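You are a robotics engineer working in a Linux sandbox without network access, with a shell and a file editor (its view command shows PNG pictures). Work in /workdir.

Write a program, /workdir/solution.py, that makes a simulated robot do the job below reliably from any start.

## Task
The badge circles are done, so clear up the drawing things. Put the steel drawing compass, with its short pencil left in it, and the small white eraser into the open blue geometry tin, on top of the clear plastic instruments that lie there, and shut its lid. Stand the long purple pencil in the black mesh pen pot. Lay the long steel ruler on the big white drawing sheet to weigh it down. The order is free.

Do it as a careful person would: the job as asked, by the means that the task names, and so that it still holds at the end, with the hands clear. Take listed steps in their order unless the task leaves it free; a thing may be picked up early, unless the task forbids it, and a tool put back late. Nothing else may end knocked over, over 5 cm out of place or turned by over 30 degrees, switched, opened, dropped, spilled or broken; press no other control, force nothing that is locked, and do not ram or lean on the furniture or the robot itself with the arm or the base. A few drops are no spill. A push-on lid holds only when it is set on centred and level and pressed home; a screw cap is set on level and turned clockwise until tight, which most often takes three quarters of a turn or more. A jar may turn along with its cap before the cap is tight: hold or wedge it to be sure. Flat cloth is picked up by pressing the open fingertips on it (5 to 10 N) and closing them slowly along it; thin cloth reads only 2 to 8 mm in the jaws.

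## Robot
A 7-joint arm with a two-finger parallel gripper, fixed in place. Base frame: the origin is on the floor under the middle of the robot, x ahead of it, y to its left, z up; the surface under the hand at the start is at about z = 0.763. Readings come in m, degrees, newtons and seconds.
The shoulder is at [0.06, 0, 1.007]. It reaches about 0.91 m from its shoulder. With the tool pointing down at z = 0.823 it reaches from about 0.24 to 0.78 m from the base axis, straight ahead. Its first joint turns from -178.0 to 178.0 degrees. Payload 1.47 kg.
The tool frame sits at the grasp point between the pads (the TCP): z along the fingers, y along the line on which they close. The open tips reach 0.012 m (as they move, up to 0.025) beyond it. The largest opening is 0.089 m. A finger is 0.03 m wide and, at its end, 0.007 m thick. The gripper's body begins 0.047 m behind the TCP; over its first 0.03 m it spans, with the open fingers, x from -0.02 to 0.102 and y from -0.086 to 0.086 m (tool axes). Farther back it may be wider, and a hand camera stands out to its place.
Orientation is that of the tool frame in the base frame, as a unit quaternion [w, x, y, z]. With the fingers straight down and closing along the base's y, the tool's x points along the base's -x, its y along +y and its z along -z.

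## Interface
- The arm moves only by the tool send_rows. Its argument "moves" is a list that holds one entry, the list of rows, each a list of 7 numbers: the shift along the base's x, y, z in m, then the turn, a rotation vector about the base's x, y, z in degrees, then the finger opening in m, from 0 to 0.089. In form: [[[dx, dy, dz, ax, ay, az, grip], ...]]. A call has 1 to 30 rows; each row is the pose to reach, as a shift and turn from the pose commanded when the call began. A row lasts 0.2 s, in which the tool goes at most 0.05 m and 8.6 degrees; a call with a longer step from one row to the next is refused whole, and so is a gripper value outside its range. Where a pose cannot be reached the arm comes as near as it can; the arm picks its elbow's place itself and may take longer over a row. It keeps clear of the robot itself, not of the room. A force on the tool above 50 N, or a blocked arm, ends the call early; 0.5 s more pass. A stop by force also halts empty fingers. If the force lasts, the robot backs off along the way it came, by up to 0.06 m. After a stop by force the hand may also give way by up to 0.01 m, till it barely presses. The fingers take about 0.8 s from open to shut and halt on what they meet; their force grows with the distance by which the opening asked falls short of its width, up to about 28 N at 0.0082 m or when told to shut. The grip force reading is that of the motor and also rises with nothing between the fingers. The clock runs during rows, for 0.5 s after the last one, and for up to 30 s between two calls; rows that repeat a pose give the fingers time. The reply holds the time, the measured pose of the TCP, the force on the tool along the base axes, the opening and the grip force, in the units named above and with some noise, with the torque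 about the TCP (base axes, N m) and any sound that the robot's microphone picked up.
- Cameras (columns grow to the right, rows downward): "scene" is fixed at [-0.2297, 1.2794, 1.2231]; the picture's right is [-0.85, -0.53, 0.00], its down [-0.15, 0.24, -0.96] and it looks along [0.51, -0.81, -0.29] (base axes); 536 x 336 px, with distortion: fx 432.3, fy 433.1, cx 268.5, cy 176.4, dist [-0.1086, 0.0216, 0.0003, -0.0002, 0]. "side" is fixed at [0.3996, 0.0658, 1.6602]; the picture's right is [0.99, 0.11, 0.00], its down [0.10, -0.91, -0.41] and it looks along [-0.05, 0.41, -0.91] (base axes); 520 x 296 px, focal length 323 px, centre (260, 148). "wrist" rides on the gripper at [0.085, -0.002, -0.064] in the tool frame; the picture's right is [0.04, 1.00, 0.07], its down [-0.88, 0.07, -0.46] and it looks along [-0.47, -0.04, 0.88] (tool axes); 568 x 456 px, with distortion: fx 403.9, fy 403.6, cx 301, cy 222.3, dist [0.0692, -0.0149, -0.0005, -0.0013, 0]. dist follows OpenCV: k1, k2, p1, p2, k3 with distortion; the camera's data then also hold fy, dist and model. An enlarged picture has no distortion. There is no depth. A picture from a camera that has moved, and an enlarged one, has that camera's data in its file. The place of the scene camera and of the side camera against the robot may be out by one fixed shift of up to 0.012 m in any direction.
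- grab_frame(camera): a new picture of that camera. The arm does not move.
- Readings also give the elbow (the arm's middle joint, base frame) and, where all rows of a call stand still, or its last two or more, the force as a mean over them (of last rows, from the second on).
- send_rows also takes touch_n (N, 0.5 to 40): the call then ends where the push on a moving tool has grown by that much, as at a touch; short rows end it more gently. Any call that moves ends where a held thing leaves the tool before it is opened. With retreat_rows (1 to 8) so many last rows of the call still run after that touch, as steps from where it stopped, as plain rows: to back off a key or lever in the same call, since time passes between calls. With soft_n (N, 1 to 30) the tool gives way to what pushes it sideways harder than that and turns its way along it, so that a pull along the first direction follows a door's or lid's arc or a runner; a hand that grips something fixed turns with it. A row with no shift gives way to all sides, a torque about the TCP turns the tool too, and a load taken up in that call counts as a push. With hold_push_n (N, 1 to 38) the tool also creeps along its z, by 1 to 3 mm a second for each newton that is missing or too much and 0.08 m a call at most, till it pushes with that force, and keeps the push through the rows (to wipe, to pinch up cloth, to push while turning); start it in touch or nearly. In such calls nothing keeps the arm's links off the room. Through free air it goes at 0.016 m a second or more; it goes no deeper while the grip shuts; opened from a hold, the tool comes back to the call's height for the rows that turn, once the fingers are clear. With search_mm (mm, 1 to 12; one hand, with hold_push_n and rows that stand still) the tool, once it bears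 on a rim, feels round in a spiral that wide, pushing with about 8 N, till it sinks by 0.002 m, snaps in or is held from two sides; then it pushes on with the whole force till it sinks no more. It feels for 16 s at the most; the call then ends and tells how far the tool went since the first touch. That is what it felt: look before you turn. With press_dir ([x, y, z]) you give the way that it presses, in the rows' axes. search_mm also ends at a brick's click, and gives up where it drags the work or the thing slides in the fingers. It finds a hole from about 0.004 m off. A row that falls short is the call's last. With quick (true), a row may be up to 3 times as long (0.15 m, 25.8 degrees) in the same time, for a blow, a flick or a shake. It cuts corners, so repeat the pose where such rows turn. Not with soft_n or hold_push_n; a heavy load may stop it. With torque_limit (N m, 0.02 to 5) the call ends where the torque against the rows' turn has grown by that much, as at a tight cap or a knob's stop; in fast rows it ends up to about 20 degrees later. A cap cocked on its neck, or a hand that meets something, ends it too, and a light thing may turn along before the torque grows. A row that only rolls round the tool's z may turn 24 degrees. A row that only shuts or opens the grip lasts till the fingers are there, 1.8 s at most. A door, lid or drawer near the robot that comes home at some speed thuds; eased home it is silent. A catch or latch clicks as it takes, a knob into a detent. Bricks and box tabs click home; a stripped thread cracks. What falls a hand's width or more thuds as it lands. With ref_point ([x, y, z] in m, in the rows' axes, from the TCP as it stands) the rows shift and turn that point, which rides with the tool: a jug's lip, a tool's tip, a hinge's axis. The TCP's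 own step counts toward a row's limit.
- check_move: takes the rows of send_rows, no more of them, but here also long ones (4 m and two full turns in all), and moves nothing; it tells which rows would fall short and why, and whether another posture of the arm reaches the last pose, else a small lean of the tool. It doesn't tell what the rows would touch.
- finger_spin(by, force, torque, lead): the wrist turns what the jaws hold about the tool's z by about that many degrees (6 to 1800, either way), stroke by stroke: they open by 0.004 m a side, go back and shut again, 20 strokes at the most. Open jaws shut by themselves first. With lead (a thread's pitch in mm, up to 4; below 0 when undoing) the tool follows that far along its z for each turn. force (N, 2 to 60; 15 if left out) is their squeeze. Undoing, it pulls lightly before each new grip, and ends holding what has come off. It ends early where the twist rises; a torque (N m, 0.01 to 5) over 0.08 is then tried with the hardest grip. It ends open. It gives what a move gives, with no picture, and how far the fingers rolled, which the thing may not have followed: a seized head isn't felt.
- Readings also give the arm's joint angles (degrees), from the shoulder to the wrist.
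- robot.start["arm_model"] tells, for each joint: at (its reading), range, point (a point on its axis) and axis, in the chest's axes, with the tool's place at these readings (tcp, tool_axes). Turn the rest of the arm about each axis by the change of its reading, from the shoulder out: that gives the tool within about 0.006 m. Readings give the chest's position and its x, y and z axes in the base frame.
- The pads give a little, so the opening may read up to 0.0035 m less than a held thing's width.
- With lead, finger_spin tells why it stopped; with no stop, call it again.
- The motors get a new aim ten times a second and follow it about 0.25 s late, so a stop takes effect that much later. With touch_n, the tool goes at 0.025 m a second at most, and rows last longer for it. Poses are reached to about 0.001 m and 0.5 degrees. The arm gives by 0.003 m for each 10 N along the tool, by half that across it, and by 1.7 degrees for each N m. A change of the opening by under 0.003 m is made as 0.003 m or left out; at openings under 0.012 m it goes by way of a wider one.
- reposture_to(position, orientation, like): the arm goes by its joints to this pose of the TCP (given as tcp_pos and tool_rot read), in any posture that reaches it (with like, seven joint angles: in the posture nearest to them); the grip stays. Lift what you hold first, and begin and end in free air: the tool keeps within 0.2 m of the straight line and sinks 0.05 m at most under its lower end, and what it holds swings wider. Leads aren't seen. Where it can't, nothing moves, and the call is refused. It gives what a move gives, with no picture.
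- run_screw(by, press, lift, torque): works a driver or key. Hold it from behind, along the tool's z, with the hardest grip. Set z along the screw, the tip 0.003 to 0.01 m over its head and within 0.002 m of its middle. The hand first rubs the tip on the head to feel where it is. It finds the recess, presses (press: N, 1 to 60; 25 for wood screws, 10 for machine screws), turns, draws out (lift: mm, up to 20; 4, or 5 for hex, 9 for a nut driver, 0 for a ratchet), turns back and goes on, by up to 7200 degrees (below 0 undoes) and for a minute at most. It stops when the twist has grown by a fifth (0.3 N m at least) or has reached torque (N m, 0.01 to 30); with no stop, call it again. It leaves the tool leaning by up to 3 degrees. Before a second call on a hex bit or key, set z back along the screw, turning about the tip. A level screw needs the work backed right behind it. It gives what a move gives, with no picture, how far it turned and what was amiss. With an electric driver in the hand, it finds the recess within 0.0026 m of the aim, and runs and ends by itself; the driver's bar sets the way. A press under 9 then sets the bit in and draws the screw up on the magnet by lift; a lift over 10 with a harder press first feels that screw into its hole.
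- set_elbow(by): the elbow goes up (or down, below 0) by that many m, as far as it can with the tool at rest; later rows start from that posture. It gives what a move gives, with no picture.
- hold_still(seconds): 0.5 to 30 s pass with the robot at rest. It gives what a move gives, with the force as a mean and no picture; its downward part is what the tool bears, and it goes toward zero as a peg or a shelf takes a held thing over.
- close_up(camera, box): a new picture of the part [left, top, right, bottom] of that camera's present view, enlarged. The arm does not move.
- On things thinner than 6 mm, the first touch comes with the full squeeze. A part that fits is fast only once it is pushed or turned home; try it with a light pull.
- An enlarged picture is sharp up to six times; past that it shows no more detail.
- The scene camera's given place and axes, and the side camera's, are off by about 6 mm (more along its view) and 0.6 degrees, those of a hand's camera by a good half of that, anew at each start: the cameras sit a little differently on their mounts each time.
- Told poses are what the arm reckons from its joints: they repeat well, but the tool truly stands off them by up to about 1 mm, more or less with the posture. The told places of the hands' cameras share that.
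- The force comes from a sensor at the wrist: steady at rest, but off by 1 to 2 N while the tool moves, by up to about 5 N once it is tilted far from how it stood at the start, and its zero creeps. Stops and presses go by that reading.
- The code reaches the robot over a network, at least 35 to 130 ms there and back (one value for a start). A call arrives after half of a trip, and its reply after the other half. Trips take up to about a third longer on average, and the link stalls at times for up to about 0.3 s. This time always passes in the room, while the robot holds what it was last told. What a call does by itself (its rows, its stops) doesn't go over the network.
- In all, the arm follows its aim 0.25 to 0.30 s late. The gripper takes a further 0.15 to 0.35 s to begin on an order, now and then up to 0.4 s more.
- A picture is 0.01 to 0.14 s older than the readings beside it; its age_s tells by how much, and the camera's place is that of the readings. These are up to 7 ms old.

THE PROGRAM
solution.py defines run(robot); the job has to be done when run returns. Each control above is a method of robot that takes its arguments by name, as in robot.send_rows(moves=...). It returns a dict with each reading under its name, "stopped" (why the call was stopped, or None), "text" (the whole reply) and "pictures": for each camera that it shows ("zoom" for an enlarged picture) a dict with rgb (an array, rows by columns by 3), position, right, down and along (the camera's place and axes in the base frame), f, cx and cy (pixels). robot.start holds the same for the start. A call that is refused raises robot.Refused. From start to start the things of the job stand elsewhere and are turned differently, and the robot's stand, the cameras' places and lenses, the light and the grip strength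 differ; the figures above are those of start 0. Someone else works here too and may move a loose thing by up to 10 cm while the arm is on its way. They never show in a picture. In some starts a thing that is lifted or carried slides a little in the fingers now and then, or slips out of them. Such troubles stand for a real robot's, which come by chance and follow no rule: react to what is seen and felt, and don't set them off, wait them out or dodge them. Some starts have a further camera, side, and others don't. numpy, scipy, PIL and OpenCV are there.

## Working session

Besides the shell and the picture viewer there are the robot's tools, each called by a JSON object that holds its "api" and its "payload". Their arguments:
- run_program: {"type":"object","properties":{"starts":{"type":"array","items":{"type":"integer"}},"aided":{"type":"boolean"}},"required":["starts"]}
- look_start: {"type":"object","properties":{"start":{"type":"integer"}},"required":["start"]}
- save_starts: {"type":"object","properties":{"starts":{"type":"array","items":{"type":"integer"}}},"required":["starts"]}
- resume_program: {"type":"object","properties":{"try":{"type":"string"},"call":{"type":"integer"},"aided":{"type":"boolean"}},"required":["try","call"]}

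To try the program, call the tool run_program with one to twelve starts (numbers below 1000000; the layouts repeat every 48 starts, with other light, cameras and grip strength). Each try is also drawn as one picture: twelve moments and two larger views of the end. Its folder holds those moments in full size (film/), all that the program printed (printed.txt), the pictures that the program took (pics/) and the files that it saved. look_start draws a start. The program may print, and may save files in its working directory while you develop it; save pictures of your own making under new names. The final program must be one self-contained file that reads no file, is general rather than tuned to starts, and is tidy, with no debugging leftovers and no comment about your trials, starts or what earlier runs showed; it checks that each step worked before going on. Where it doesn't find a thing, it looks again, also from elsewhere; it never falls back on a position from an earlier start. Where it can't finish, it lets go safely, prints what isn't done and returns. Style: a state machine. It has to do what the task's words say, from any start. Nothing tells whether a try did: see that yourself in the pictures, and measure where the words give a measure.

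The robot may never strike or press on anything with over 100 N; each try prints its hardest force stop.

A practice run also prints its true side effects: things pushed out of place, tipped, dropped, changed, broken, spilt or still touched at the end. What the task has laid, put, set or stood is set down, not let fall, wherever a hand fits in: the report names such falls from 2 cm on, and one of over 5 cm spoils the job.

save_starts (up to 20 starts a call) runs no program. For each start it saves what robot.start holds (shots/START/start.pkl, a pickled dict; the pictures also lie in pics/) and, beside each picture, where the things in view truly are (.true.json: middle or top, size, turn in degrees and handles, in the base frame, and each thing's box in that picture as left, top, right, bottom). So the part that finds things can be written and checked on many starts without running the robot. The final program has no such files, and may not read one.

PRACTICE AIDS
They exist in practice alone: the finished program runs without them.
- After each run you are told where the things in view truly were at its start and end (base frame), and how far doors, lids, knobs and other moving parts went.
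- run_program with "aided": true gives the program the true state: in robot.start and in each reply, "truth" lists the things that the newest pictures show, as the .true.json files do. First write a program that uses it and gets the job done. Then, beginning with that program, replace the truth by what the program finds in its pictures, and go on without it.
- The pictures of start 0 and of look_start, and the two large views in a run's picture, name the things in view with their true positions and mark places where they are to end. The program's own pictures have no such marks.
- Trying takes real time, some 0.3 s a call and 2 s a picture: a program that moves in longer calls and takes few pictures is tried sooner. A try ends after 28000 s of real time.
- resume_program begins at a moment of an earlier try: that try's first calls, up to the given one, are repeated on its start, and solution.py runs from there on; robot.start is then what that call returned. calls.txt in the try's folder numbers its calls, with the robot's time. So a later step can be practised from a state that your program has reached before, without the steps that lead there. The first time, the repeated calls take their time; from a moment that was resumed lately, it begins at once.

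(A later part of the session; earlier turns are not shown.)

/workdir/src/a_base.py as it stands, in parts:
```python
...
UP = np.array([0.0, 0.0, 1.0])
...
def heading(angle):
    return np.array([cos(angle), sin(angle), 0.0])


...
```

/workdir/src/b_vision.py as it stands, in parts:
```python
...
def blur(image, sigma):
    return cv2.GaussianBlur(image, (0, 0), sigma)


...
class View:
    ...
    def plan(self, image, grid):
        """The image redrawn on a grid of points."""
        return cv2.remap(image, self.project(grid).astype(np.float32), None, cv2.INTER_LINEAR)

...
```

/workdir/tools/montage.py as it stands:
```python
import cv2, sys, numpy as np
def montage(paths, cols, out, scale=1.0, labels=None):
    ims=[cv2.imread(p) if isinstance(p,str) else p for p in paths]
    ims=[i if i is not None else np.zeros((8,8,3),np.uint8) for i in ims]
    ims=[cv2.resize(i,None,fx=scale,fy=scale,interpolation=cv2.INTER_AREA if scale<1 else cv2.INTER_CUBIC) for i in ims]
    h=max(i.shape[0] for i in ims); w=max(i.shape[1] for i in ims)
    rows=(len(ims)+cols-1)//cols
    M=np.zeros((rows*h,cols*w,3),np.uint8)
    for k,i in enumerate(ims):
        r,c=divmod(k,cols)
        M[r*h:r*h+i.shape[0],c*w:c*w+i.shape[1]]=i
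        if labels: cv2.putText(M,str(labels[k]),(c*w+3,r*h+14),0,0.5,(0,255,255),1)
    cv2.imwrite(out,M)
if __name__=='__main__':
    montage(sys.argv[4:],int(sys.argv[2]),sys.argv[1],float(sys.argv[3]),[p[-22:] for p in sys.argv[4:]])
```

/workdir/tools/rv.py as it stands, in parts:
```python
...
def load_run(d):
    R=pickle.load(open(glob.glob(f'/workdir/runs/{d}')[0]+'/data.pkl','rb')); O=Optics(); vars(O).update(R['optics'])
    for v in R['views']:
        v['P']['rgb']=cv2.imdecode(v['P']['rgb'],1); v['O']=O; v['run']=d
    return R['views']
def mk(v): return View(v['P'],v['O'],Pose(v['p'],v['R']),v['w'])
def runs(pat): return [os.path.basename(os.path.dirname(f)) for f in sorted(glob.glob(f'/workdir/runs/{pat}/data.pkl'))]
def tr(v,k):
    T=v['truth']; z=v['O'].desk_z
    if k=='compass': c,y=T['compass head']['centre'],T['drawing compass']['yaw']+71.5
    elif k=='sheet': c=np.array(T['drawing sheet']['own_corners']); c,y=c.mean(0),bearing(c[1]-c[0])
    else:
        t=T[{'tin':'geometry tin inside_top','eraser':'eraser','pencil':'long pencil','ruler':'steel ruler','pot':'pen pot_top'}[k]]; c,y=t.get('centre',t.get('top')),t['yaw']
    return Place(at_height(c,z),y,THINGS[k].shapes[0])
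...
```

```bash
cd /workdir && cat src/e_job.py
```

```text
# ------------------------------------------------------------- state machine

HOVER = 0.036           # height from which the hand goes straight down
ROUNDS = 10             # times that a chore is taken up before it is left undone
PATIENCE = 150          # setbacks after which the whole job is given up
LID_WIDE = 112          # the lid is leaned back this far to make room for the hand

GOALS = {"compass": "the compass is not in the tin",
         "eraser": "the eraser is not in the tin",
         "lid": "the tin's lid is not shut",
         "ruler": "the ruler is not on the drawing sheet",
         "pencil": "the long pencil is not in the pen pot"}

Grasp = namedtuple("Grasp", "pose width")
# With the tool in the pose rest, the held thing would lie at place.
Held = namedtuple("Held", "place rest width")


def pinch(point, yaw, pitch, width):
    """A grasp whose fingertips stand on the desk on both sides of a point."""
    heel = point - heading(yaw) * np.interp(pitch, (0, 24), (FINGER_HALF_WIDTH, 0.006))
    return Grasp(pose_with((-FINGER_HALF_WIDTH, 0, tip_reach(width + 0.016)), heel,
                           tool(yaw, pitch)), width)


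def outward_first(yaws, point):
    """The yaws, beginning with those that leave the wrist least twisted over a point."""
    return sorted(yaws, key=lambda yaw: abs(wrap(yaw - azimuth(point))))


class Job:
    """The state machine: each state is a method that returns the next state."""

    def __init__(self, robot):
        self.robot, self.arm = robot, Arm(robot)
        self.desk = Desk(self.arm)
        self.done, self.rounds = set(), Counter()
        self.chore = self.held = self.trouble = None
        self.eraser_end = -1    # the end of the tin that the compass leaves free
        self.tin_before = {}    # for a chore: a view of the tin without its thing, and the tin's place
        self.scoop = None

    def run(self):
        state, setbacks = self.choose, 0
        while state and setbacks < PATIENCE:
            try:
                state = state()
            except (Setback, self.robot.Refused) as trouble:
                print(f"{self.chore}: {trouble}")
                self.trouble, setbacks = trouble, setbacks + 1
                state = self.put_down_here if state == self.set_aside else self.recover
        for chore, complaint in GOALS.items():
            if chore not in self.done:
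                print(f"Not done: {complaint}.")

    def choose(self):
        for self.chore, state in (("survey", self.survey), ("compass", self.make_room),
                                  ("eraser", self.make_room), ("lid", self.shut_lid),
                                  ("ruler", self.look_at_sheet), ("pencil", self.look_in_pot)):
            needs = {"survey": set(), "lid": {"compass", "eraser"}}.get(self.chore, {"survey"})
            if self.chore not in self.done and needs <= self.done and self.rounds[self.chore] < ROUNDS:
                self.rounds[self.chore] += 1
                return state
        return self.withdraw

    def tick_off(self):
        self.done.add(self.chore)
        return self.choose

    def survey(self):
        self.desk.survey()
        return self.tick_off

    def withdraw(self):
        self.arm.rise(max(0.0, self.desk.z + 0.28 - self.arm.pose.tcp[2]), step=0.03)

    def recover(self):
        """Gets the hand off the desk and sees whether it still holds its thing."""
        arm, desk = self.arm, self.desk
        if self.held:
            arm.set_grip(0)
            if arm.opening < EMPTY:
                desk.places[self.chore] = Place(arm.pose.world(desk.load).mean(axis=0), 0.0)
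                self.forget_load()
        arm.rise(np.clip(desk.z + 0.075 - arm.pose.tcp[2], 0.0, HOVER))
        if not self.held:
            return self.choose
        return self.aim_anew if isinstance(self.trouble, Moved) else self.set_aside

    def aim_anew(self):
        """Finds the place again that the held thing is to go to."""
        target, state = {"ruler": ("sheet", self.lay_ruler),
                         "pencil": ("pot", self.stand_pencil)}.get(self.chore,
                                                                   ("tin", self.lay_in_tin))
        self.desk.locate(target)
        return state

    def set_aside(self):
        """Takes the held thing to a bare spot, so that it can be picked up afresh."""
        place, spot = self.held.place, self.desk.bare_spot()
        aside = Place(spot, place.yaw + azimuth(spot) - azimuth(place.at))
        self.desk.travel(self.held.rest.carried(place, aside).raised(HOVER))
        return self.put_down_here

    def put_down_here(self):
        arm, desk = self.arm, self.desk
        arm.feel_down(arm.pose.tcp[2] - desk.z, 2.5, step=0.0015)
        desk.places[self.chore] = Place(arm.pose.world(desk.load).mean(axis=0), 0.0)
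        self.let_go(0.06, 0.003)
        arm.rise(0.05)
        return self.choose

    # Steps that several chores share.

    def take(self, place, grasps):
        """Picks a thing up with one of the grasps that are free and in reach."""
        arm, desk = self.arm, self.desk
        usable = (grasp for grasp in grasps if desk.is_clear([grasp.pose], grasp.width + 0.016)
                  and arm.reaches(grasp.pose.raised(HOVER + 0.005), grasp.pose))
        grasp = next(usable, None)
        if grasp is None:
            raise Setback("the hand cannot get at it")
        arm.grip = grasp.width + 0.016
        desk.travel(grasp.pose.raised(HOVER))
        if not desk.heights(place.body(), 0).any():
            desk.confirm(self.chore)
        self.touch_down(grasp.pose, 0.007, 3)
        if grasp.width > 0.01:
            arm.rise(tip_reach(grasp.width) - tip_reach(arm.opening) + 0.001)
        arm.set_grip(0)
        if arm.stopped or abs(arm.opening - grasp.width) > 0.004:
            arm.set_grip(grasp.width + 0.016)
            raise Setback("the fingers missed it")
        self.hold(place, arm.pose)
        arm.move(arm.pose.raised(HOVER), step=0.01)

    def hold(self, place, rest):
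        self.held = Held(place, rest, self.arm.opening)
        self.desk.load = rest.local(place.body()[::10])

    def check_hold(self):
        if self.arm.opening < max(EMPTY, self.held.width - 0.004):
            raise Setback("it has slipped in the fingers")

    def forget_load(self):
        self.held, self.desk.load = None, np.empty((0, 3))

    def touch_down(self, pose, slack, force):
        """Lowers the tool until it touches, which has to be within slack of the pose."""
        self.arm.move(pose.raised(slack), step=0.004, touch_n=force + 2)
        if not self.arm.feel_down(2 * slack, force):
            raise Setback(f"no touch where one was due {self.arm.stopped}")

    def let_go(self, opening, rise):
        """Opens the fingers a little above what they would rub on."""
        self.arm.rise(rise)
        self.arm.set_grip(opening)
        self.forget_load()

    # The tin.

    def lid_pose(self, tin, point, edge):
        """Upright fingers whose front (+1) or back (-1) edge has its tip at a point."""
        return pose_with((edge * FINGER_HALF_WIDTH, 0, tip_reach(self.arm.grip)), point,
                         tool(tin.yaw - 90))

    def make_room(self):
        """Leans the lid well back, so that the hand fits over the tin."""
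        tin = self.desk.locate("tin")
        if self.desk.lid < 60:
            raise Setback("the tin is not open")
        if self.desk.lid < LID_WIDE - 6:
            self.arm.grip = 0.04
            start, end = (self.lid_pose(tin, lid_point(tin, angle, TIN_WIDTH, proud) - UP * 0.015, -1)
                          for angle, proud in ((self.desk.lid, -0.028), (LID_WIDE, -0.007)))
            self.desk.travel(start.raised(0.05))
            self.desk.confirm("tin")
            self.arm.move(start, step=0.005, touch_n=5)
            self.arm.move(end, start, step=0.005)
            self.desk.locate("tin")
            if self.desk.lid < LID_WIDE - 9:
                raise Setback("the lid did not lean back")
        return self.look_in_tin

    def look_in_tin(self):
        """Sees whether the thing lies well in the tin, or else where it has to be picked up."""
        desk, tin = self.desk, self.desk.places["tin"]
        pick = self.pick_compass if self.chore == "compass" else self.pick_eraser
        desk.view.mark_changes(tin, *self.tin_before.setdefault(self.chore, (desk.view, tin)))
        place = desk.seek(self.chore, tin.at, 0.1)
        x, y, _ = tin.local(place.body()).T
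        outside = slab(TIN_LENGTH, TIN_WIDTH)(x, y) > 0
        if place.score < 0.35 or outside.mean() > 0.8:
            desk.locate(self.chore)
            return pick
        desk.places[self.chore] = place
        if outside.any():
            return pick
        if self.chore == "compass":
            self.eraser_end = -np.sign(x.min() + x.max())
        elif np.sum(slab(0.036, 0.016)(*place.local(desk.places["compass"].body()).T[:2]) < 0) > 20:
            return pick
        return self.tick_off

    def pick_compass(self):
        compass = self.desk.places["compass"]
        head = compass.world([-0.002, 0, 0])
        self.take(compass, [pinch(head, yaw, pitch, 0.017) for pitch in (0, 8, 16, 24)
                            for yaw in outward_first((compass.yaw, compass.yaw + 180), head)])
        return self.lay_in_tin

    def pick_eraser(self):
        eraser = self.desk.places["eraser"]
        self.take(eraser, [pinch(eraser.at, yaw, pitch, width) for pitch in (0, 8, 16, 24, 32, 40)
                           for turns, width in (((0, 180), 0.019), ((90, 270), 0.039))
                           for yaw in outward_first(np.add(eraser.yaw, turns), eraser.at)[:1]])
        return self.lay_in_tin

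    def berths(self, tin):
        """The places in the tin that the held thing may take."""
        if self.chore == "eraser":
            spot = tin.world([0.063 * self.eraser_end, -0.002, 0.003])
            return [Place(spot, tin.yaw + angle) for angle in (90, 270)]
        body = self.held.place.local(self.held.place.body())
        pivot = [-0.056, -(body[:, 1].min() + body[:, 1].max()) / 2, 0]
        middles = [Place(tin.world([0, -0.003, 0.003]), tin.yaw + angle) for angle in (180, 0)]
        return [Place(middle.world(pivot), middle.yaw) for middle in middles]

    def lay_in_tin(self):
        arm, desk, tin = self.arm, self.desk, self.desk.places["tin"]
        poses = []
        for berth in self.berths(tin):
            pose = self.held.rest.carried(self.held.place, berth)
            if abs(pose.axes[:, 1] @ tin.across) > 0.7:
                pose = pose.turned(berth.at, tin.along, 6)     # knuckles away from the lid
            elif pose.axes[:, 0] @ tin.across < 0:
                pitch = np.degrees(np.arcsin(pose.axes[2, 0]))
                pose = pose.turned(berth.at, pose.axes[:, 1], -pitch)
            else:
                continue                                       # the camera would meet the lid
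            poses.append(pose)
        poses.sort(key=lambda pose: -pose.axes[:, 0] @ heading(azimuth(tin.at)))
        for pose in poses:
            over = pose.raised(HOVER)
            before = over.shifted(-0.07 * tin.across)
            if arm.reaches(before, over, pose):
                break
        else:
            raise Setback("the hand cannot reach into the tin")
        desk.travel(before)
        arm.move(over, step=0.012)
        desk.confirm("tin")
        self.check_hold()
        self.touch_down(pose, 0.014, 2.5)
        self.let_go(self.held.width + 0.009, 0.001)
        arm.move(arm.pose.raised(HOVER), before.raised(0.02), step=0.01)
        return self.choose

    def shut_lid(self):
        """Pushes the lid down along its arc and presses it until the catch clicks."""
        arm, desk = self.arm, self.desk
        tin = desk.locate("tin")
        arm.grip = 0.02
        behind = self.lid_pose(tin, lid_point(tin, desk.lid + 4, 0.08, 0.018), 1)
        desk.travel(behind.raised(0.05).shifted(-0.08 * tin.across))
        desk.confirm("tin")
        arm.move(behind.raised(0.05))
        arm.move(behind, step=0.005, touch_n=5)
        arm.move(*(self.lid_pose(tin, lid_point(tin, angle, 0.078, 0.002), 1)
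                   for angle in np.linspace(min(desk.lid, 85), 12, 8)), step=0.005, touch_n=10)
        arm.feel_down(0.03, 3)
        gap = arm.pose.tcp[2] - tip_reach(arm.opening) - desk.z - TIN_HEIGHT
        if gap > 0.012:
            raise Setback("something is in the way of the lid")
        clicked = arm.heard_click
        for force in (20, 30, 40):
            if not clicked:
                arm.feel_down(0.025, force)
                clicked = arm.heard_click
        arm.rise(0.04)
        if desk.locate("tin").shape is not SHUT_TIN or not clicked:
            raise Setback("the catch did not take")
        return self.tick_off

    # The ruler.

    def look_at_sheet(self):
        """Sees whether the ruler lies on the sheet."""
        sheet = self.desk.locate("sheet")
        ruler = self.desk.seek("ruler", sheet.at, 0.07)
        if self.scoop and ruler.score > 0.24:
            return self.tick_off
        return self.size_up_ruler

    def size_up_ruler(self):
        self.scoop = Scoop(self.desk.edge, self.desk.locate("ruler"))
        return self.pick_ruler if self.scoop.is_possible(self.desk) else self.slide_ruler

    def slide_ruler(self):
        """Slides the ruler under the fingertips until one end juts over the desk's edge."""
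        arm, desk, ruler = self.arm, self.desk, self.desk.places["ruler"]
        desk.sweep(0.45, (92, 60, 28, -4))
        desk.look_at(ruler.at, 0.42)
        way = plan_slide(desk, ruler)
        for yaw in outward_first(ruler.yaw + np.arange(0, 360, 45), ruler.at):
            poses = walk(pose_with((0, 0, tip_reach(0)), ruler.at, tool(yaw)), way, desk.edge.along)
            if desk.is_clear(poses, 0) and arm.reaches(*poses[::len(poses) // 12 + 1], poses[-1]):
                break
        else:
            raise Setback("the hand cannot lead it to the edge")
        arm.set_grip(0)
        desk.travel(poses[0].raised(HOVER))
        desk.confirm("ruler")
        self.touch_down(poses[0], 0.007, 3)
        arm.rise(-0.005)
        arm.move(*walk(arm.pose, way, desk.edge.along), step=0.0075)
        arm.rise(0.04)
        desk.places["ruler"] = way[-1]
        return self.choose

    def pick_ruler(self):
        arm, desk, scoop = self.arm, self.desk, self.scoop
        above, *approach, grip = scoop.route
        arm.grip = SCOOP_OPENING
        desk.travel(above)
        desk.confirm("ruler")
        arm.move(*approach, step=0.02)
        if arm.gets_to(grip, step=0.005, touch_n=5):
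            for opening in (0.03, 0.02, 0.012):
                arm.set_grip(opening)
            arm.rise(0.003)
            arm.set_grip(0)
        if not EMPTY < arm.opening < 0.005:
            arm.set_grip(SCOOP_OPENING)
            arm.move(*approach[::-1], above, step=0.01)
            raise Setback("the fingers missed it")
        self.hold(scoop.ruler, scoop.pose(scoop.ruler))
        arm.move(grip.raised(0.035), above, step=0.006)
        return self.lay_ruler

    def lay_ruler(self):
        """Sets the ruler's long edge down on the sheet and lets it sink flat."""
        arm, desk, sheet = self.arm, self.desk, self.desk.places["sheet"]
        ruler = self.scoop.ruler
        for (angles, nearer), pitch in product((((33, 147, 213, 327), 0), ((0, 180), 0.05)),
                                               (80, 70, 60)):
            middle = sheet.at - heading(azimuth(sheet.at)) * nearer
            yaws = sorted(np.add(sheet.yaw, angles), key=lambda yaw: abs(wrap(yaw - ruler.yaw)))
            poses = (self.scoop.pose(Place(middle, yaw), pitch) for yaw in yaws)
            pose = next((pose for pose in poses if desk.is_clear([pose], 0.06)
                         and arm.reaches(pose.raised(0.06), pose)), None)
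            if pose:
                break
        else:
            raise Setback("the hand cannot reach the sheet")
        desk.travel(pose.raised(HOVER))
        desk.confirm("sheet")
        self.check_hold()
        self.touch_down(pose, 0.018, 2.5)
        arm.set_grip(0.012)
        self.forget_load()
        for arm.grip in np.arange(0.012, 0.061, 0.008):
            arm.rise(desk.z + 0.003 - arm.pose.world(hand_points(arm.grip))[:, 2].min(), step=0.004)
        arm.rise(0.05)
        desk.places["ruler"] = Place(middle, 0.0)
        return self.choose

    # The pencil.

    def look_in_pot(self):
        """Sees whether the pencil's purple shows over the pot's floor."""
        desk = self.desk
        pot = desk.locate("pot")
        floor = desk_grid(pot.at + UP * 0.02, POT_RADIUS, 0.001)
        inside = np.linalg.norm((floor - pot.at)[..., :2], axis=-1) < POT_RADIUS - 0.003
        purple = mosaic([desk.view], "purple", floor)[0][inside] > 0
        desk.pencil_stands = "pencil" in desk.places and np.count_nonzero(purple) > 40
        return self.tick_off if desk.pencil_stands else self.pick_pencil

    def pick_pencil(self):
        """Takes the pencil near one end, with the tool slanting towards the other."""
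        pencil = self.desk.locate("pencil")
        self.take(pencil, [pinch(pencil.at - heading(yaw) * 0.055, yaw, pitch, 0.0077)
                           for pitch in (14, 24)
                           for yaw in outward_first((pencil.yaw, pencil.yaw + 180), pencil.at)])
        return self.stand_pencil

    def stand_pencil(self):
        arm, desk, rest = self.arm, self.desk, self.held.rest
        pot = desk.places["pot"]
        held_yaw = bearing(rest.axes[:, 0])
        end = self.held.place.at + heading(held_yaw) * PENCIL_LENGTH / 2 + UP * 0.004
        upright = rest.turned(end, rest.axes[:, 1], -74)
        for swivel in (-110, 110, -90, 90, -130, 130, -70, 70):
            yaw = azimuth(pot.at) + swivel
            foot = pot.at + heading(yaw) * 0.012 + UP * 0.004
            over, inside = (upright.carried(Place(end, held_yaw), Place(point, yaw))
                            for point in (pot.at + UP * (POT_HEIGHT + 0.03), foot))
            if arm.reaches(over, inside):
                break
        else:
            raise Setback("the hand cannot reach over the pot")
        desk.travel(over)
        self.check_hold()
        self.touch_down(inside, 0.022, 2)
        if not rim_hides_pencil(desk.look(), pot):
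            desk.miss("pot")
        arm.move(arm.pose.raised(0.001).turned(foot, arm.pose.axes[:, 1], 8), step=0.004)
        self.let_go(0.04, 0.0)
        desk.pencil_stands = True
        arm.move(arm.pose.shifted(-0.06 * arm.pose.axes[:, 2]).raised(0.05), step=0.02)
        desk.places["pencil"] = pot
        return self.choose


def run(robot):
    Job(robot).run()
```

```bash
cd /workdir && cat dev/debug.py build.sh tools/ed.py tools/rep.sh tools/rv.py tools/walks.py; ls tools exp shots | head -120
```

```text
# ===== development harness (not part of the solution) =====
import pickle as _pk, time as _tm, functools as _ft
np.set_printoptions(precision=4, suppress=True, linewidth=200)
_LOG=open('log.txt','w'); _D=[]; _TR={}; _ST={'state':'', 'n':0, 't':0}
def _log(*a): print(f"[{_ST['n']} {_ST['t']:.0f}s]",*a,file=_LOG,flush=True)
class _Robot:
    def __init__(s,r): s._r=r; s.start=r.start; s.Refused=r.Refused; s._note(r.start)
    def _note(s,o):
        for t in o.get('truth',[]) or []:
            k=t['name']+('_top' if 'top' in t else ''); old=_TR.get(k); _TR[k]=t
            if old and 'centre' in t and k in('drawing compass','eraser','long pencil','steel ruler','pen pot','geometry tin','drawing sheet'):
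                d=np.subtract(t['centre'],old['centre']); job=_ST.get('job')
                if np.linalg.norm(d)>0.006 and not (job and job.chore in k and (job.held or _ST['state'] in('slide_ruler',))): _log('MOVED',k,d,'now',t['centre'],'tcp',o.get('tcp_pos'),'last seen at call',old['_n'])
            t['_n']=_ST['n']
    def __getattr__(s,k):
        f=getattr(s._r,k)
        def g(**kw):
            _ST['n']+=1
            o=f(**kw); s._note(o); _ST['t']=o.get('t',_ST['t'])
            if k=='check_move' and 'would fall short' in o: _log('   unreachable',o['text'][:150])
            if 'tcp_pos' in o: _log('   .',k,len(kw.get('moves',[[]])[0]),kw.get('touch_n',''),o['tcp_pos'],'w',o['grip_width'],'f',o['force'],o['wrist_torque'] if _inhand(o) else '',_inhand(o),'q',[round(q) for q in o['joint angles']],(o.get('stopped') or '')[:70],[l for l in o['text'].split('\n') if 'heard' in l] or '')
            return o
        return g
def _inhand(o):
    job=_ST.get('job')
    if not (job and job.held): return ''
    R=Rotation.from_quat(np.roll(o['tool_rot'],-1)).as_matrix()
    t=_TR.get({'compass':'drawing compass','eraser':'eraser','pencil':'long pencil','ruler':'steel ruler'}[job.chore])
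    return 'in hand '+str(np.round((np.array(t['centre'])-o['tcp_pos'])@R*1000))+('' if t['_n']==_ST['n'] else 'OLD')
def _truth(k):
    T=_TR
    try:
        if k=='compass': return np.array(T['compass head']['centre']),T['drawing compass']['yaw']+71.5
        if k=='sheet': c=np.array(T['drawing sheet']['own_corners']); return c.mean(0),bearing(c[1]-c[0])
        t=T[{'tin':'geometry tin inside_top','eraser':'eraser','pencil':'long pencil','ruler':'steel ruler','pot':'pen pot_top'}[k]]
        return np.array(t.get('centre',t.get('top'))),t['yaw']
    except KeyError: return np.zeros(3),0
def _err(k,p):
    c,y=_truth(k); per=(p.shape.period if p.shape else 0) or 1e-9
    return f"{k} at {p.at[:2]} yaw {p.yaw:.0f} err {distance(p.at,c)*1000:.1f}mm {(p.yaw-y+per/2)%per-per/2:.0f}d score {p.score:.2f} seen {p.seen:.2f}"
def _wrap(cls,name,after=None,before=None):
    f=getattr(cls,name)
    @_ft.wraps(f)
    def g(self,*a,**k):
        if before: before(self,*a)
        r=f(self,*a,**k)
        if after: after(self,r,*a)
        return r
    setattr(cls,name,g)
def _snap(arm,P):
    _D.append(dict(tag=_ST['state'],sub=_ST.get('sub'),n=_ST['n'],P=dict(P,rgb=cv2.imencode('.png',P['rgb'])[1]),p=arm.pose.tcp,R=arm.pose.axes,w=arm.opening,truth=dict(_TR),known={k:(p.at,p.yaw) for k,p in _ST['job'].desk.places.items()}))
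_wrap(Arm,'picture',_snap)
_wrap(Desk,'seek',lambda s,r,k,*a:_log(' seek',_ST['state'],_err(k,r)))
_wrap(Desk,'spot_in_overview',lambda s,r,k,*a:_log(' overview',_err(k,r)))
_wrap(Desk,'locate',None,lambda s,k,*a:_ST.update(sub='locate '+k))
_wrap(Desk,'note',lambda s,r,k,*a:k=='tin' and _log(' lid',s.lid,_TR.get('geometry tin lid',{}).get('now')))
_wrap(Desk,'survey',lambda s,r:_log(' survey z',round(s.z,4),_TR.get('drawing sheet',{}).get('top_z'),s.optics.shift*1000,np.degrees(s.optics.twist),s.optics.white,'edge',s.edge.at@s.edge.along,s.edge.yaw))
_conf=Desk.confirm
def _confirm(s,k,*a):
    _ST['sub']='confirm '+k
    try: return _conf(s,k,*a)
    finally: _ST['sub']=None; _log(' confirm',_err(k,fit([s.view],s.places[k])),'known off',round(distance(s.places[k].at,_truth(k)[0])*1000))
Desk.confirm=_confirm
for _n in [n for n in vars(Job) if n not in('__init__','run') and callable(getattr(Job,n)) and getattr(Job,n).__code__.co_argcount==1 and n not in ('forget_load','check_hold')]:
    _wrap(Job,_n,None,lambda s,_n=_n:(_ST.update(state=_n,sub=None),_log('STATE',_n,s.chore)))
def run(robot):
    t0=_tm.time(); job=_ST['job']=Job(_Robot(robot))
    import builtins
    globals()['print']=lambda *a,**k:(builtins.print(*a,**k) if k else (builtins.print(f"[{_ST['n']} {_ST['state']}]",*[str(x)[:130] for x in a]),_log('PRINT',*a)))
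    job.done|=set(SKIP)
    try: job.run()
    finally:
        _pk.dump(dict(views=_D,optics=vars(job.desk.optics)),open('data.pkl','wb')); _log('END',job.done,dict(job.rounds),'real',round(_tm.time()-t0),'cpu',round(_tm.process_time()))
#!/bin/bash
# ./build.sh [dev ["'chore', ..."]]
cd /workdir
cat src/[a-e]_*.py > solution.py
if [ "$1" = dev ]; then echo "SKIP=[$2]" >> solution.py; cat dev/debug.py >> solution.py; fi
python3 -c "import solution"
def edit(path,*pairs):
    s=open('/workdir/'+path).read()
    for p in pairs:
        if len(p)==2:
            assert s.count(p[0])==1,(s.count(p[0]),p[0]); s=s.replace(*p)
        else:
            assert s.count(p[0])==1,(s.count(p[0]),p[0]); a=s.index(p[0]); b=s.index(p[1],a+1) if p[1] else len(s); s=s[:a]+p[2]+s[b:]
    open('/workdir/'+path,'w').write(s)
#!/bin/bash
# short report of dev runs: tools/rep.sh 016
for d in /workdir/runs/$1_*; do echo "== $(basename $d) $(grep END $d/log.txt | sed 's/END {[^}]*}//' | tr -d \')"; grep 'MOVED\|PRINT' $d/log.txt | grep -v 'paper\|sketch\|pen cap\|safety' | cut -c1-170 | head -${2:-8}; done
"""views of a dev run"""
import pickle,glob,sys,os
sys.path.insert(0,'/workdir/tools')
from montage import montage
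for f in sorted(glob.glob('/workdir/src/[a-e]_*.py')): exec(open(f).read())
np.set_printoptions(precision=3,suppress=True,linewidth=190)
def load_run(d):
    R=pickle.load(open(glob.glob(f'/workdir/runs/{d}')[0]+'/data.pkl','rb')); O=Optics(); vars(O).update(R['optics'])
    for v in R['views']:
        v['P']['rgb']=cv2.imdecode(v['P']['rgb'],1); v['O']=O; v['run']=d
    return R['views']
def mk(v): return View(v['P'],v['O'],Pose(v['p'],v['R']),v['w'])
def runs(pat): return [os.path.basename(os.path.dirname(f)) for f in sorted(glob.glob(f'/workdir/runs/{pat}/data.pkl'))]
def tr(v,k):
    T=v['truth']; z=v['O'].desk_z
    if k=='compass': c,y=T['compass head']['centre'],T['drawing compass']['yaw']+71.5
    elif k=='sheet': c=np.array(T['drawing sheet']['own_corners']); c,y=c.mean(0),bearing(c[1]-c[0])
    else:
        t=T[{'tin':'geometry tin inside_top','eraser':'eraser','pencil':'long pencil','ruler':'steel ruler','pot':'pen pot_top'}[k]]; c,y=t.get('centre',t.get('top')),t['yaw']
    return Place(at_height(c,z),y,THINGS[k].shapes[0])
def bgr(v): return np.ascontiguousarray(v['P']['rgb'][...,::-1])
def cueim(V,c): return cv2.cvtColor((V.cue(c)[...,0]*127+128).astype(np.uint8),cv2.COLOR_GRAY2BGR)
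if __name__=='__main__':
    V=load_run(sys.argv[1])
    if len(sys.argv)==2: print([(v['n'],v['tag'],v['sub']) for v in V])
    else:
        ims=[];lab=[]
        for a in sys.argv[2:]:
            n,*c=a.split(':'); v=min(V,key=lambda v:abs(v['n']-int(n))); ims.append(cueim(mk(v),c[0]) if c else bgr(v)); lab.append(f"{v['n']} {v['tag']} {v['sub']}")
        montage(ims,min(3,len(ims)),'/workdir/tmp/m.png',0.85 if len(ims)>2 else 1,lab)
import sys; sys.path.insert(0,'/workdir/tools')
from rv import *
import re
for r in runs(sys.argv[1]):
    V=pickle.load(open(f'/workdir/runs/{r}/data.pkl','rb'))['views']
    m=re.search(r'edge (\S+) (\S+)',open(f'/workdir/runs/{r}/log.txt').read()); E=Place(heading(float(m[2]))*float(m[1]),float(m[2])); out=[]
    for i,v in enumerate(V):
        if v['tag']=='slide_ruler' and v['sub']=='confirm ruler':
            a=v['truth']['steel ruler']; nx=next(w for w in V[i+1:] if w['sub']=='locate ruler'); b=nx['truth']['steel ruler']; g=nx['known']['ruler']
            w=lambda x:wrap(2*x)/2
            out.append(f"asked {w(g[1]-a['yaw']):.0f} got {w(b['yaw']-a['yaw']):.0f} len {distance(a['centre'],g[0])*100:.0f}cm -> al {w(b['yaw']-E.yaw):.0f} in {E.local(b['centre'])[0]*1000:.0f} e {E.local(b['centre'])[1]*100:.0f}")
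    print(r[4:],' | '.join(out))
exp:
cam.py
e1.py
e2.py
e3.py
e4.py
e5.py
e6.py
e7.py
h.py
lib0.py

shots:
0
1
10
11
12
13
14
15
16
17
18
19
2
20
21
22
23
24
25
26
27
28
29
3
30
31
32
33
34
35
4
5
6
7
8
9

tools:
cal1.py
ch.py
data.py
ed.py
kin.py
layout.py
montage.py
onsheet.py
pl.py
rep.sh
rv.py
slide.py
summ.py
vt.py
walks.py
```

```bash
cd /workdir && grep -v '   \. ' runs/018_start20/log.txt | cut -c1-190 | awk '/look_in_pot/||f{f=1;print}' | head -40; grep 'pot' runs/018_start20/log.txt | head -3 | cut -c1-200; python3 tools/rv.py 018_start20 | cut -c1-2500
```

```text
[189 363s] STATE look_in_pot pencil
[193 372s]  seek look_in_pot pot at [0.8906 0.1877] yaw -1 err 696.8mm 0d score 0.32 seen 1.00
[197 376s]  seek look_in_pot pot at [0.8904 0.1881] yaw -0 err 696.5mm -0d score 0.31 seen 1.00
[201 380s]  seek look_in_pot pot at [0.891  0.1867] yaw 7 err 697.4mm -0d score 0.32 seen 1.00
[215 404s]  overview pot at [0.0602 0.3892] yaw 19 err 166.0mm -0d score 0.29 seen 1.00
[219 414s]  seek look_in_pot pot at [0.0028 0.288 ] yaw 4 err 248.4mm -0d score 0.16 seen 0.97
[223 418s]  seek look_in_pot pot at [-0.018   0.3062] yaw -16 err 260.3mm 0d score 0.19 seen 1.00
[227 422s]  seek look_in_pot pot at [0.045  0.2869] yaw -0 err 211.8mm 0d score 0.17 seen 0.93
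[227 422s]  overview pot at [0.8897 0.188 ] yaw 0 err 695.8mm 0d score 0.25 seen 0.96
[230 430s]  seek look_in_pot pot at [0.8907 0.1873] yaw 1 err 697.0mm 0d score 0.32 seen 1.00
[233 433s]  seek look_in_pot pot at [0.8904 0.1885] yaw -2 err 696.3mm 0d score 0.31 seen 1.00
[236 437s]  seek look_in_pot pot at [0.891  0.1865] yaw 7 err 697.5mm -0d score 0.32 seen 1.00
[251 459s]  overview pot at [0.2268 0.3958] yaw 13 err 1.5mm -0d score 0.25 seen 1.00
[254 464s]  seek look_in_pot pot at [0.2269 0.3958] yaw 8 err 1.5mm -0d score 0.28 seen 1.00
[257 467s]  seek look_in_pot pot at [0.2265 0.3957] yaw 1 err 1.4mm 0d score 0.25 seen 1.00
[260 470s]  seek look_in_pot pot at [0.227  0.3955] yaw 5 err 1.8mm 0d score 0.28 seen 1.00
[260 470s]  overview pot at [-0.0452  0.2762] yaw -10 err 296.9mm 0d score 0.21 seen 1.00
[263 476s]  seek look_in_pot pot at [-0.0804  0.2907] yaw 0 err 324.3mm 0d score 0.19 seen 1.00
[264 478s] PRINT pencil: the arm did not get there: out of reach
[264 478s] STATE recover pencil
[265 479s] STATE choose pencil
[265 479s] STATE look_in_pot pencil
[270 494s]  seek look_in_pot pot at [0.8908 0.1873] yaw -1 err 697.1mm 0d score 0.32 seen 1.00
[274 499s]  seek look_in_pot pot at [0.8908 0.1883] yaw -0 err 696.8mm -0d score 0.31 seen 1.00
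[278 505s]  seek look_in_pot pot at [0.8907 0.1865] yaw 14 err 697.2mm 0d score 0.32 seen 1.00
[292 528s]  overview pot at [0.0612 0.3873] yaw 1 err 165.1mm 0d score 0.28 seen 1.00
[296 538s]  seek look_in_pot pot at [0.0034 0.2874] yaw -1 err 248.1mm 0d score 0.16 seen 0.96
[300 542s]  seek look_in_pot pot at [-0.0163  0.3163] yaw -1 err 255.4mm -0d score 0.17 seen 1.00
[304 546s]  seek look_in_pot pot at [0.0465 0.2877] yaw -5 err 210.1mm 0d score 0.17 seen 0.93
[304 546s]  overview pot at [0.8896 0.1879] yaw 4 err 695.8mm 0d score 0.26 seen 0.93
[307 554s]  seek look_in_pot pot at [0.8908 0.1876] yaw -3 err 697.0mm -0d score 0.32 seen 1.00
[310 557s]  seek look_in_pot pot at [0.8905 0.1882] yaw -3 err 696.5mm 0d score 0.31 seen 1.00
[313 561s]  seek look_in_pot pot at [0.8909 0.1866] yaw 12 err 697.4mm -0d score 0.32 seen 1.00
[328 583s]  overview pot at [0.2267 0.3958] yaw 1 err 1.4mm -0d score 0.27 seen 1.00
[331 588s]  seek look_in_pot pot at [0.2268 0.3958] yaw -2 err 1.4mm 0d score 0.28 seen 1.00
[334 591s]  seek look_in_pot pot at [0.2267 0.3956] yaw 1 err 1.5mm -0d score 0.25 seen 1.00
[337 594s]  seek look_in_pot pot at [0.227  0.3953] yaw 5 err 2.0mm 0d score 0.27 seen 1.00
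[337 594s]  overview pot at [-0.0456  0.2785] yaw -0 err 296.3mm 0d score 0.21 seen 1.00
[340 600s]  seek look_in_pot pot at [-0.08    0.2904] yaw -4 err 324.0mm 0d score 0.18 seen 1.00
[341 602s] PRINT pencil: the arm did not get there: out of reach
[15 24s]  overview pot at [0.8877 0.184 ] yaw -6 err 695.2mm -0d score 0.25 seen 0.72
[189 363s] STATE look_in_pot pencil
[193 372s]  seek look_in_pot pot at [0.8906 0.1877] yaw -1 err 696.8mm 0d score 0.32 seen 1.00
[(4, 'survey', None), (8, 'survey', None), (11, 'survey', None), (15, 'survey', None), (18, 'survey', None), (21, 'survey', None), (27, 'make_room', 'locate tin'), (30, 'make_room', 'confirm tin'), (35, 'make_room', 'locate tin'), (38, 'look_in_tin', 'locate compass'), (42, 'pick_compass', 'confirm compass'), (52, 'lay_in_tin', 'confirm tin'), (61, 'make_room', 'locate tin'), (65, 'make_room', 'locate tin'), (68, 'look_in_tin', 'locate eraser'), (75, 'pick_eraser', 'confirm eraser'), (85, 'lay_in_tin', 'confirm tin'), (94, 'make_room', 'locate tin'), (98, 'shut_lid', 'locate tin'), (101, 'shut_lid', 'confirm tin'), (112, 'shut_lid', 'locate tin'), (116, 'look_at_sheet', 'locate sheet'), (120, 'size_up_ruler', 'locate ruler'), (124, 'slide_ruler', None), (127, 'slide_ruler', None), (131, 'slide_ruler', None), (134, 'slide_ruler', None), (137, 'slide_ruler', None), (144, 'slide_ruler', 'confirm ruler'), (154, 'look_at_sheet', 'locate sheet'), (158, 'size_up_ruler', 'locate ruler'), (162, 'pick_ruler', 'confirm ruler'), (174, 'lay_ruler', 'confirm sheet'), (189, 'look_at_sheet', 'locate sheet'), (193, 'look_in_pot', 'locate pot'), (197, 'look_in_pot', 'locate pot'), (201, 'look_in_pot', 'locate pot'), (205, 'look_in_pot', 'locate pot'), (208, 'look_in_pot', 'locate pot'), (212, 'look_in_pot', 'locate pot'), (215, 'look_in_pot',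 'locate pot'), (219, 'look_in_pot', 'locate pot'), (223, 'look_in_pot', 'locate pot'), (227, 'look_in_pot', 'locate pot'), (230, 'look_in_pot', 'locate pot'), (233, 'look_in_pot', 'locate pot'), (236, 'look_in_pot', 'locate pot'), (239, 'look_in_pot', 'locate pot'), (243, 'look_in_pot', 'locate pot'), (247, 'look_in_pot', 'locate pot'), (251, 'look_in_pot', 'locate pot'), (254, 'look_in_pot', 'locate pot'), (257, 'look_in_pot', 'locate pot'), (260, 'look_in_pot', 'locate pot'), (263, 'look_in_pot', 'locate pot'), (270, 'look_in_pot', 'locate pot'), (274, 'look_in_pot', 'locate pot'), (278, 'look_in_pot', 'locate pot'), (282, 'look_in_pot', 'locate pot'), (285, 'look_in_pot', 'locate pot'), (289, 'look_in_pot', 'locate pot'), (292, 'look_in_pot', 'locate pot'), (296, 'look_in_pot', 'locate pot'), (300, 'look_in_pot', 'locate pot'), (304, 'look_in_pot', 'locate pot'), (307, 'look_in_pot', 'locate pot'), (310, 'look_in_pot', 'locate pot'), (313, 'look_in_pot', 'locate pot'), (316, 'look_in_pot', 'locate pot'), (320, 'look_in_pot', 'locate pot'), (324, 'look_in_pot', 'locate pot'), (328, 'look_in_pot', 'locate pot'), (331, 'look_in_pot', '
```

```bash
cd /workdir && awk '/STATE pick_eraser/||f{f=1;print}' runs/018_start25/log.txt | cut -c1-230 | head -40
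```

```text
[67 134s] STATE pick_eraser eraser
[68 134s]    unreachable would fall short: row 2, 3, 4 (row 2: the arm is stretched; short by 0.026 m and 14.0 degrees; no clear posture reaches the last pose from here; it do
[69 134s]    unreachable would fall short: row 1, 2, 3 (row 1: the arm is stretched; short by 0.004 m and 1.0 degrees; no clear posture reaches the last pose from here; it doe
[70 134s]    unreachable would fall short: row 2, 3, 4 (row 2: the arm is stretched; short by 0.02 m and 11.0 degrees; no clear posture reaches the last pose from here; it doe
[72 138s]    . send_rows 8  [0.768, 0.264, 0.8138] w 0.0549 f [-0.2, -0.4, -0.1]   q [22, 74, -2, 27, 0, 71, 15]  
[73 139s]    . send_rows 2  [0.7682, 0.264, 0.8146] w 0.0549 f [-0.2, -0.4, 0.6]   q [22, 74, -2, 27, 0, 71, 15]  
[74 139s]  confirm eraser at [0.773 0.265] yaw 96 err 2.0mm -1d score 0.60 seen 1.00 known off 0
[75 141s]    . send_rows 8 5 [0.7699, 0.2649, 0.7939] w 0.0549 f [-0.4, -0.1, 0.2]   q [21, 79, -2, 22, 0, 72, 15]  
[75 141s] PRINT eraser: the arm did not get there: out of reach
[75 141s] STATE recover eraser
[76 143s]    . send_rows 4  [0.7678, 0.2646, 0.8295] w 0.0549 f [-0.4, -0.2, 0.3]   q [21, 77, -2, 20, 0, 76, 15]  
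[76 143s] STATE choose eraser
[76 143s] STATE make_room eraser
[77 144s]    . send_rows 16  [0.7534, 0.2658, 0.8413] w 0.0888 f [-0.4, -0.3, 0.2]   q [22, 88, -2, -3, 0, 86, 13]  
[77 144s] PRINT eraser: the arm did not get there: out of reach
[77 144s] STATE recover eraser
[78 145s]    . send_rows 1  [0.7532, 0.2658, 0.8411] w 0.0888 f [-0.3, -0.1, 0.0]   q [22, 88, -2, -3, 0, 86, 13]  
[78 145s] STATE choose eraser
[78 145s] STATE make_room eraser
[79 146s]    . send_rows 15  [0.7519, 0.2658, 0.842] w 0.0888 f [-0.3, -0.2, 0.1]   q [22, 88, -2, -4, 0, 87, 13]  
[79 146s] PRINT eraser: the arm did not get there: out of reach
[79 146s] STATE recover eraser
[80 147s]    . send_rows 1  [0.752, 0.2658, 0.8423] w 0.0888 f [-0.3, -0.4, -0.1]   q [22, 88, -2, -4, 0, 87, 13]  
[80 147s] STATE choose eraser
[80 147s] STATE make_room eraser
[81 148s]    . send_rows 15  [0.752, 0.2671, 0.8434] w 0.0888 f [-0.2, -0.4, 0.1]   q [22, 88, -2, -3, 0, 87, 13]  
[81 148s] PRINT eraser: the arm did not get there: out of reach
[81 148s] STATE recover eraser
[82 149s]    . send_rows 1  [0.752, 0.267, 0.8431] w 0.0888 f [-0.2, -0.4, 0.3]   q [22, 88, -2, -3, 0, 87, 13]  
[82 149s] STATE choose eraser
[82 149s] STATE make_room eraser
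[83 150s]    . send_rows 15  [0.7519, 0.2669, 0.8444] w 0.0888 f [-0.4, -0.3, 0.3]   q [22, 88, -2, -3, 0, 87, 13]  
[83 150s] PRINT eraser: the arm did not get there: out of reach
[83 150s] STATE recover eraser
[84 150s]    . send_rows 1  [0.7519, 0.2669, 0.8441] w 0.0888 f [-0.3, -0.3, 0.2]   q [22, 88, -2, -3, 0, 87, 13]  
[84 150s] STATE choose eraser
[84 150s] STATE make_room eraser
[85 152s]    . send_rows 15  [0.7507, 0.268, 0.8451] w 0.0888 f [-0.6, -0.2, 0.0]   q [22, 88, -2, -4, 0, 87, 14]  
[85 152s] PRINT eraser: the arm did not get there: out of reach
[85 152s] STATE recover eraser
```

```bash
cd /workdir && python3 tools/rv.py 018_start20 4 8 247 254 254:not_wood 193
```

```text
(no output)
```

View /workdir/tmp/m.png

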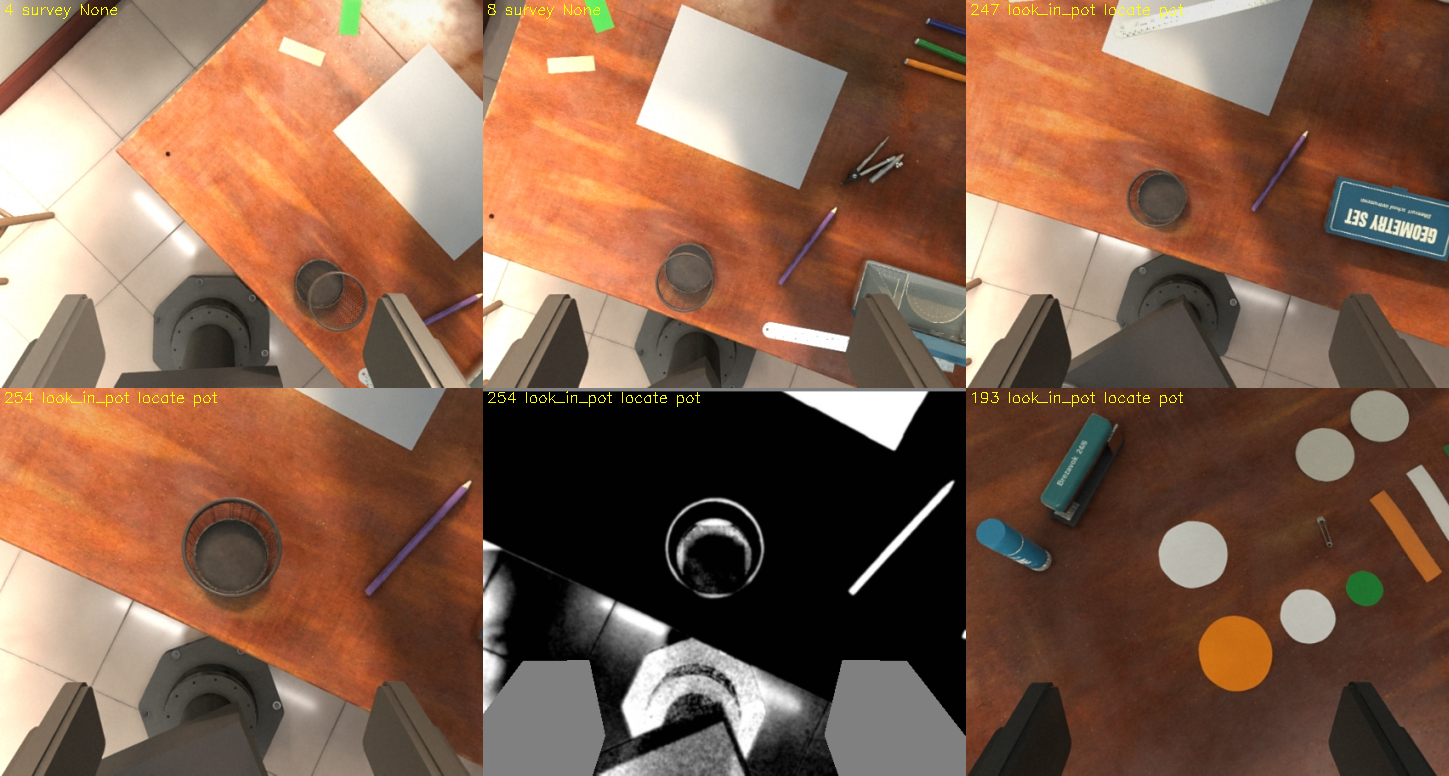

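```bash
cd /workdir && cat > tools/col.py <<'E'
import sys; sys.path.insert(0,'/workdir/tools')
from rv import *
for r in runs(sys.argv[1]):
    V=load_run(r); out=[]
    def stat(v,pts):
        W=mk(v); rgb=W.plan(blur(W.rgb.astype(np.float32),.7)/W.optics.white,pts[None])[0]; ok=W.plan(W.valid,pts[None])[0]>0.99
        if ok.mean()<0.9: return None
        R,G,B=rgb[ok].T; L=(R+G+B)/3+6
        return np.median((R-(G+B)/2)/L),np.median(L),np.median((R-G)/L),np.median((G-B)/L)
    for v in V[:4]:
        if 'pen pot_top' not in v['truth']: continue
        p=tr(v,'pot'); ring=np.array([heading(a) for a in range(0,360,10)])
        a=stat(v,p.at+ring*0.02+UP*.005); b=stat(v,p.at+ring*0.06)
        if a and b: out.append(f"pot {a[0]:.2f} L{a[1]:.0f} rg{a[2]:.2f} gb{a[3]:.2f} wood {b[0]:.2f} L{b[1]:.0f} rg{b[2]:.2f} gb{b[3]:.2f}")
    print(r[4:],V[0]['O'].white,' | '.join(out[:2]))
E
python3 tools/col.py '01[5-8]*'
```

```text
start0 [1.011 1.006 0.983] pot 0.03 L78 rg0.03 gb0.02 wood 0.58 L90 rg0.52 gb0.13 | pot 0.03 L93 rg0.03 gb0.00 wood 0.40 L107 rg0.36 gb0.07
start2 [0.956 0.977 1.067] pot 0.07 L70 rg0.04 gb0.06 wood 0.65 L78 rg0.57 gb0.17
start1 [1.004 0.988 1.009] pot 0.07 L91 rg0.04 gb0.05 wood 0.55 L94 rg0.44 gb0.24
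start14 [0.961 0.982 1.056] pot 0.13 L65 rg0.09 gb0.08 wood 0.80 L89 rg0.69 gb0.25 | pot 0.10 L68 rg0.07 gb0.05 wood 0.75 L90 rg0.64 gb0.21
start19 [0.962 1.009 1.029] pot 0.09 L67 rg0.06 gb0.06 wood 0.71 L79 rg0.63 gb0.14 | pot 0.09 L75 rg0.06 gb0.07 wood 0.65 L84 rg0.59 gb0.13
start26 [0.98  1.016 1.004] pot 0.11 L67 rg0.08 gb0.06 wood 0.81 L96 rg0.65 gb0.32 | pot 0.11 L73 rg0.08 gb0.06 wood 0.73 L96 rg0.58 gb0.27
start4 [0.925 1.032 1.042] pot 0.07 L65 rg0.04 gb0.06 wood 0.66 L76 rg0.55 gb0.22 | pot 0.07 L77 rg0.05 gb0.05 wood 0.51 L94 rg0.43 gb0.17
start6 [0.911 1.009 1.081] pot 0.08 L75 rg0.07 gb0.02 wood 0.68 L95 rg0.56 gb0.26
start8 [0.969 1.015 1.015] pot 0.10 L85 rg0.06 gb0.06 wood 0.86 L105 rg0.71 gb0.30 | pot 0.10 L91 rg0.07 gb0.06 wood 0.68 L108 rg0.57 gb0.23
start9 [1.029 0.973 0.999] pot 0.09 L87 rg0.06 gb0.07 wood 0.78 L98 rg0.59 gb0.39 | pot 0.10 L79 rg0.07 gb0.06 wood 0.77 L100 rg0.59 gb0.39
start10 [1.054 1.005 0.941] pot 0.11 L105 rg0.07 gb0.08 wood 0.73 L118 rg0.55 gb0.35 | pot 0.11 L91 rg0.07 gb0.08 wood 0.76 L105 rg0.57 gb0.36
start11 [0.932 1.026 1.043] pot 0.11 L104 rg0.07 gb0.07 wood 0.70 L122 rg0.58 gb0.23 | pot 0.09 L92 rg0.06 gb0.06 wood 0.67 L120 rg0.55 gb0.20
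start12 [1.028 0.989 0.983] pot 0.09 L70 rg0.06 gb0.06 wood 0.64 L81 rg0.54 gb0.21 | pot 0.06 L90 rg0.04 gb0.03 wood 0.43 L90 rg0.37 gb0.13
start13 [1.    0.972 1.028] pot 0.06 L97 rg0.04 gb0.03 wood 0.64 L117 rg0.54 gb0.19 | pot 0.06 L80 rg0.04 gb0.03 wood 0.65 L124 rg0.55 gb0.21
start15 [0.994 1.018 0.989] pot 0.11 L95 rg0.07 gb0.07 wood 0.83 L115 rg0.69 gb0.29 | pot 0.10 L81 rg0.07 gb0.05 wood 0.72 L110 rg0.61 gb0.24
start17 [0.92  1.034 1.047] pot 0.10 L77 rg0.07 gb0.06 wood 0.68 L90 rg0.58 gb0.20 | pot 0.10 L95 rg0.07 gb0.06 wood 0.64 L104 rg0.54 gb0.19
start26 [0.98  1.016 1.004] pot 0.11 L67 rg0.08 gb0.07 wood 0.80 L97 rg0.65 gb0.32 | pot 0.11 L73 rg0.07 gb0.06 wood 0.72 L96 rg0.58 gb0.28
start3 [0.951 1.004 1.045] pot 0.11 L76 rg0.07 gb0.07 wood 0.76 L92 rg0.61 gb0.28 | pot 0.10 L60 rg0.07 gb0.06 wood 0.75 L91 rg0.60 gb0.30
start5 [0.907 1.02  1.074] pot 0.10 L71 rg0.07 gb0.06 wood 0.80 L86 rg0.67 gb0.28 | pot 0.09 L86 rg0.07 gb0.06 wood 0.74 L100 rg0.61 gb0.27
start7 [0.943 0.996 1.062] pot 0.10 L106 rg0.06 gb0.06 wood 0.77 L134 rg0.61 gb0.26 | pot 0.12 L81 rg0.08 gb0.08 wood 0.81 L141 rg0.67 gb0.28
start16 [0.93  0.987 1.082] pot 0.10 L69 rg0.07 gb0.08 wood 0.79 L80 rg0.62 gb0.33 | pot 0.10 L64 rg0.06 gb0.07 wood 0.74 L85 rg0.58 gb0.30
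start17 [0.92  1.034 1.047] pot 0.10 L76 rg0.07 gb0.06 wood 0.67 L90 rg0.58 gb0.20 | pot 0.10 L95 rg0.07 gb0.06 wood 0.64 L102 rg0.54 gb0.20
start18 [0.916 1.027 1.058] pot 0.07 L75 rg0.05 gb0.04 wood 0.65 L87 rg0.56 gb0.19 | pot 0.07 L84 rg0.04 gb0.04 wood 0.60 L97 rg0.53 gb0.17
start20 [1.001 1.001 0.997] pot 0.23 L81 rg0.16 gb0.13 wood 0.81 L111 rg0.67 gb0.29 | pot 0.17 L101 rg0.12 gb0.11 wood 0.74 L116 rg0.62 gb0.24
start21 [0.988 1.032 0.98 ] pot 0.09 L92 rg0.06 gb0.05 wood 0.65 L119 rg0.54 gb0.21
start22 [1.012 1.012 0.976] pot 0.07 L66 rg0.03 gb0.06 wood 0.75 L88 rg0.60 gb0.29
start23 [0.949 0.992 1.059] pot 0.08 L53 rg0.05 gb0.07 wood 0.68 L78 rg0.55 gb0.27 | pot 0.09 L82 rg0.06 gb0.07 wood 0.69 L96 rg0.55 gb0.29
start24 [0.941 0.992 1.067] pot 0.09 L77 rg0.07 gb0.05 wood 0.62 L97 rg0.54 gb0.17 | pot 0.09 L64 rg0.07 gb0.05 wood 0.62 L107 rg0.54 gb0.18
start25 [1.016 0.98  1.004] pot 0.15 L75 rg0.10 gb0.10 wood 0.88 L83 rg0.73 gb0.24 | pot 0.14 L73 rg0.09 gb0.10 wood 0.79 L90 rg0.69 gb0.19
start27 [0.932 0.985 1.082] pot 0.09 L100 rg0.06 gb0.06 wood 0.62 L103 rg0.54 gb0.17 | pot 0.08 L117 rg0.06 gb0.06 wood 0.51 L116 rg0.44 gb0.16
```

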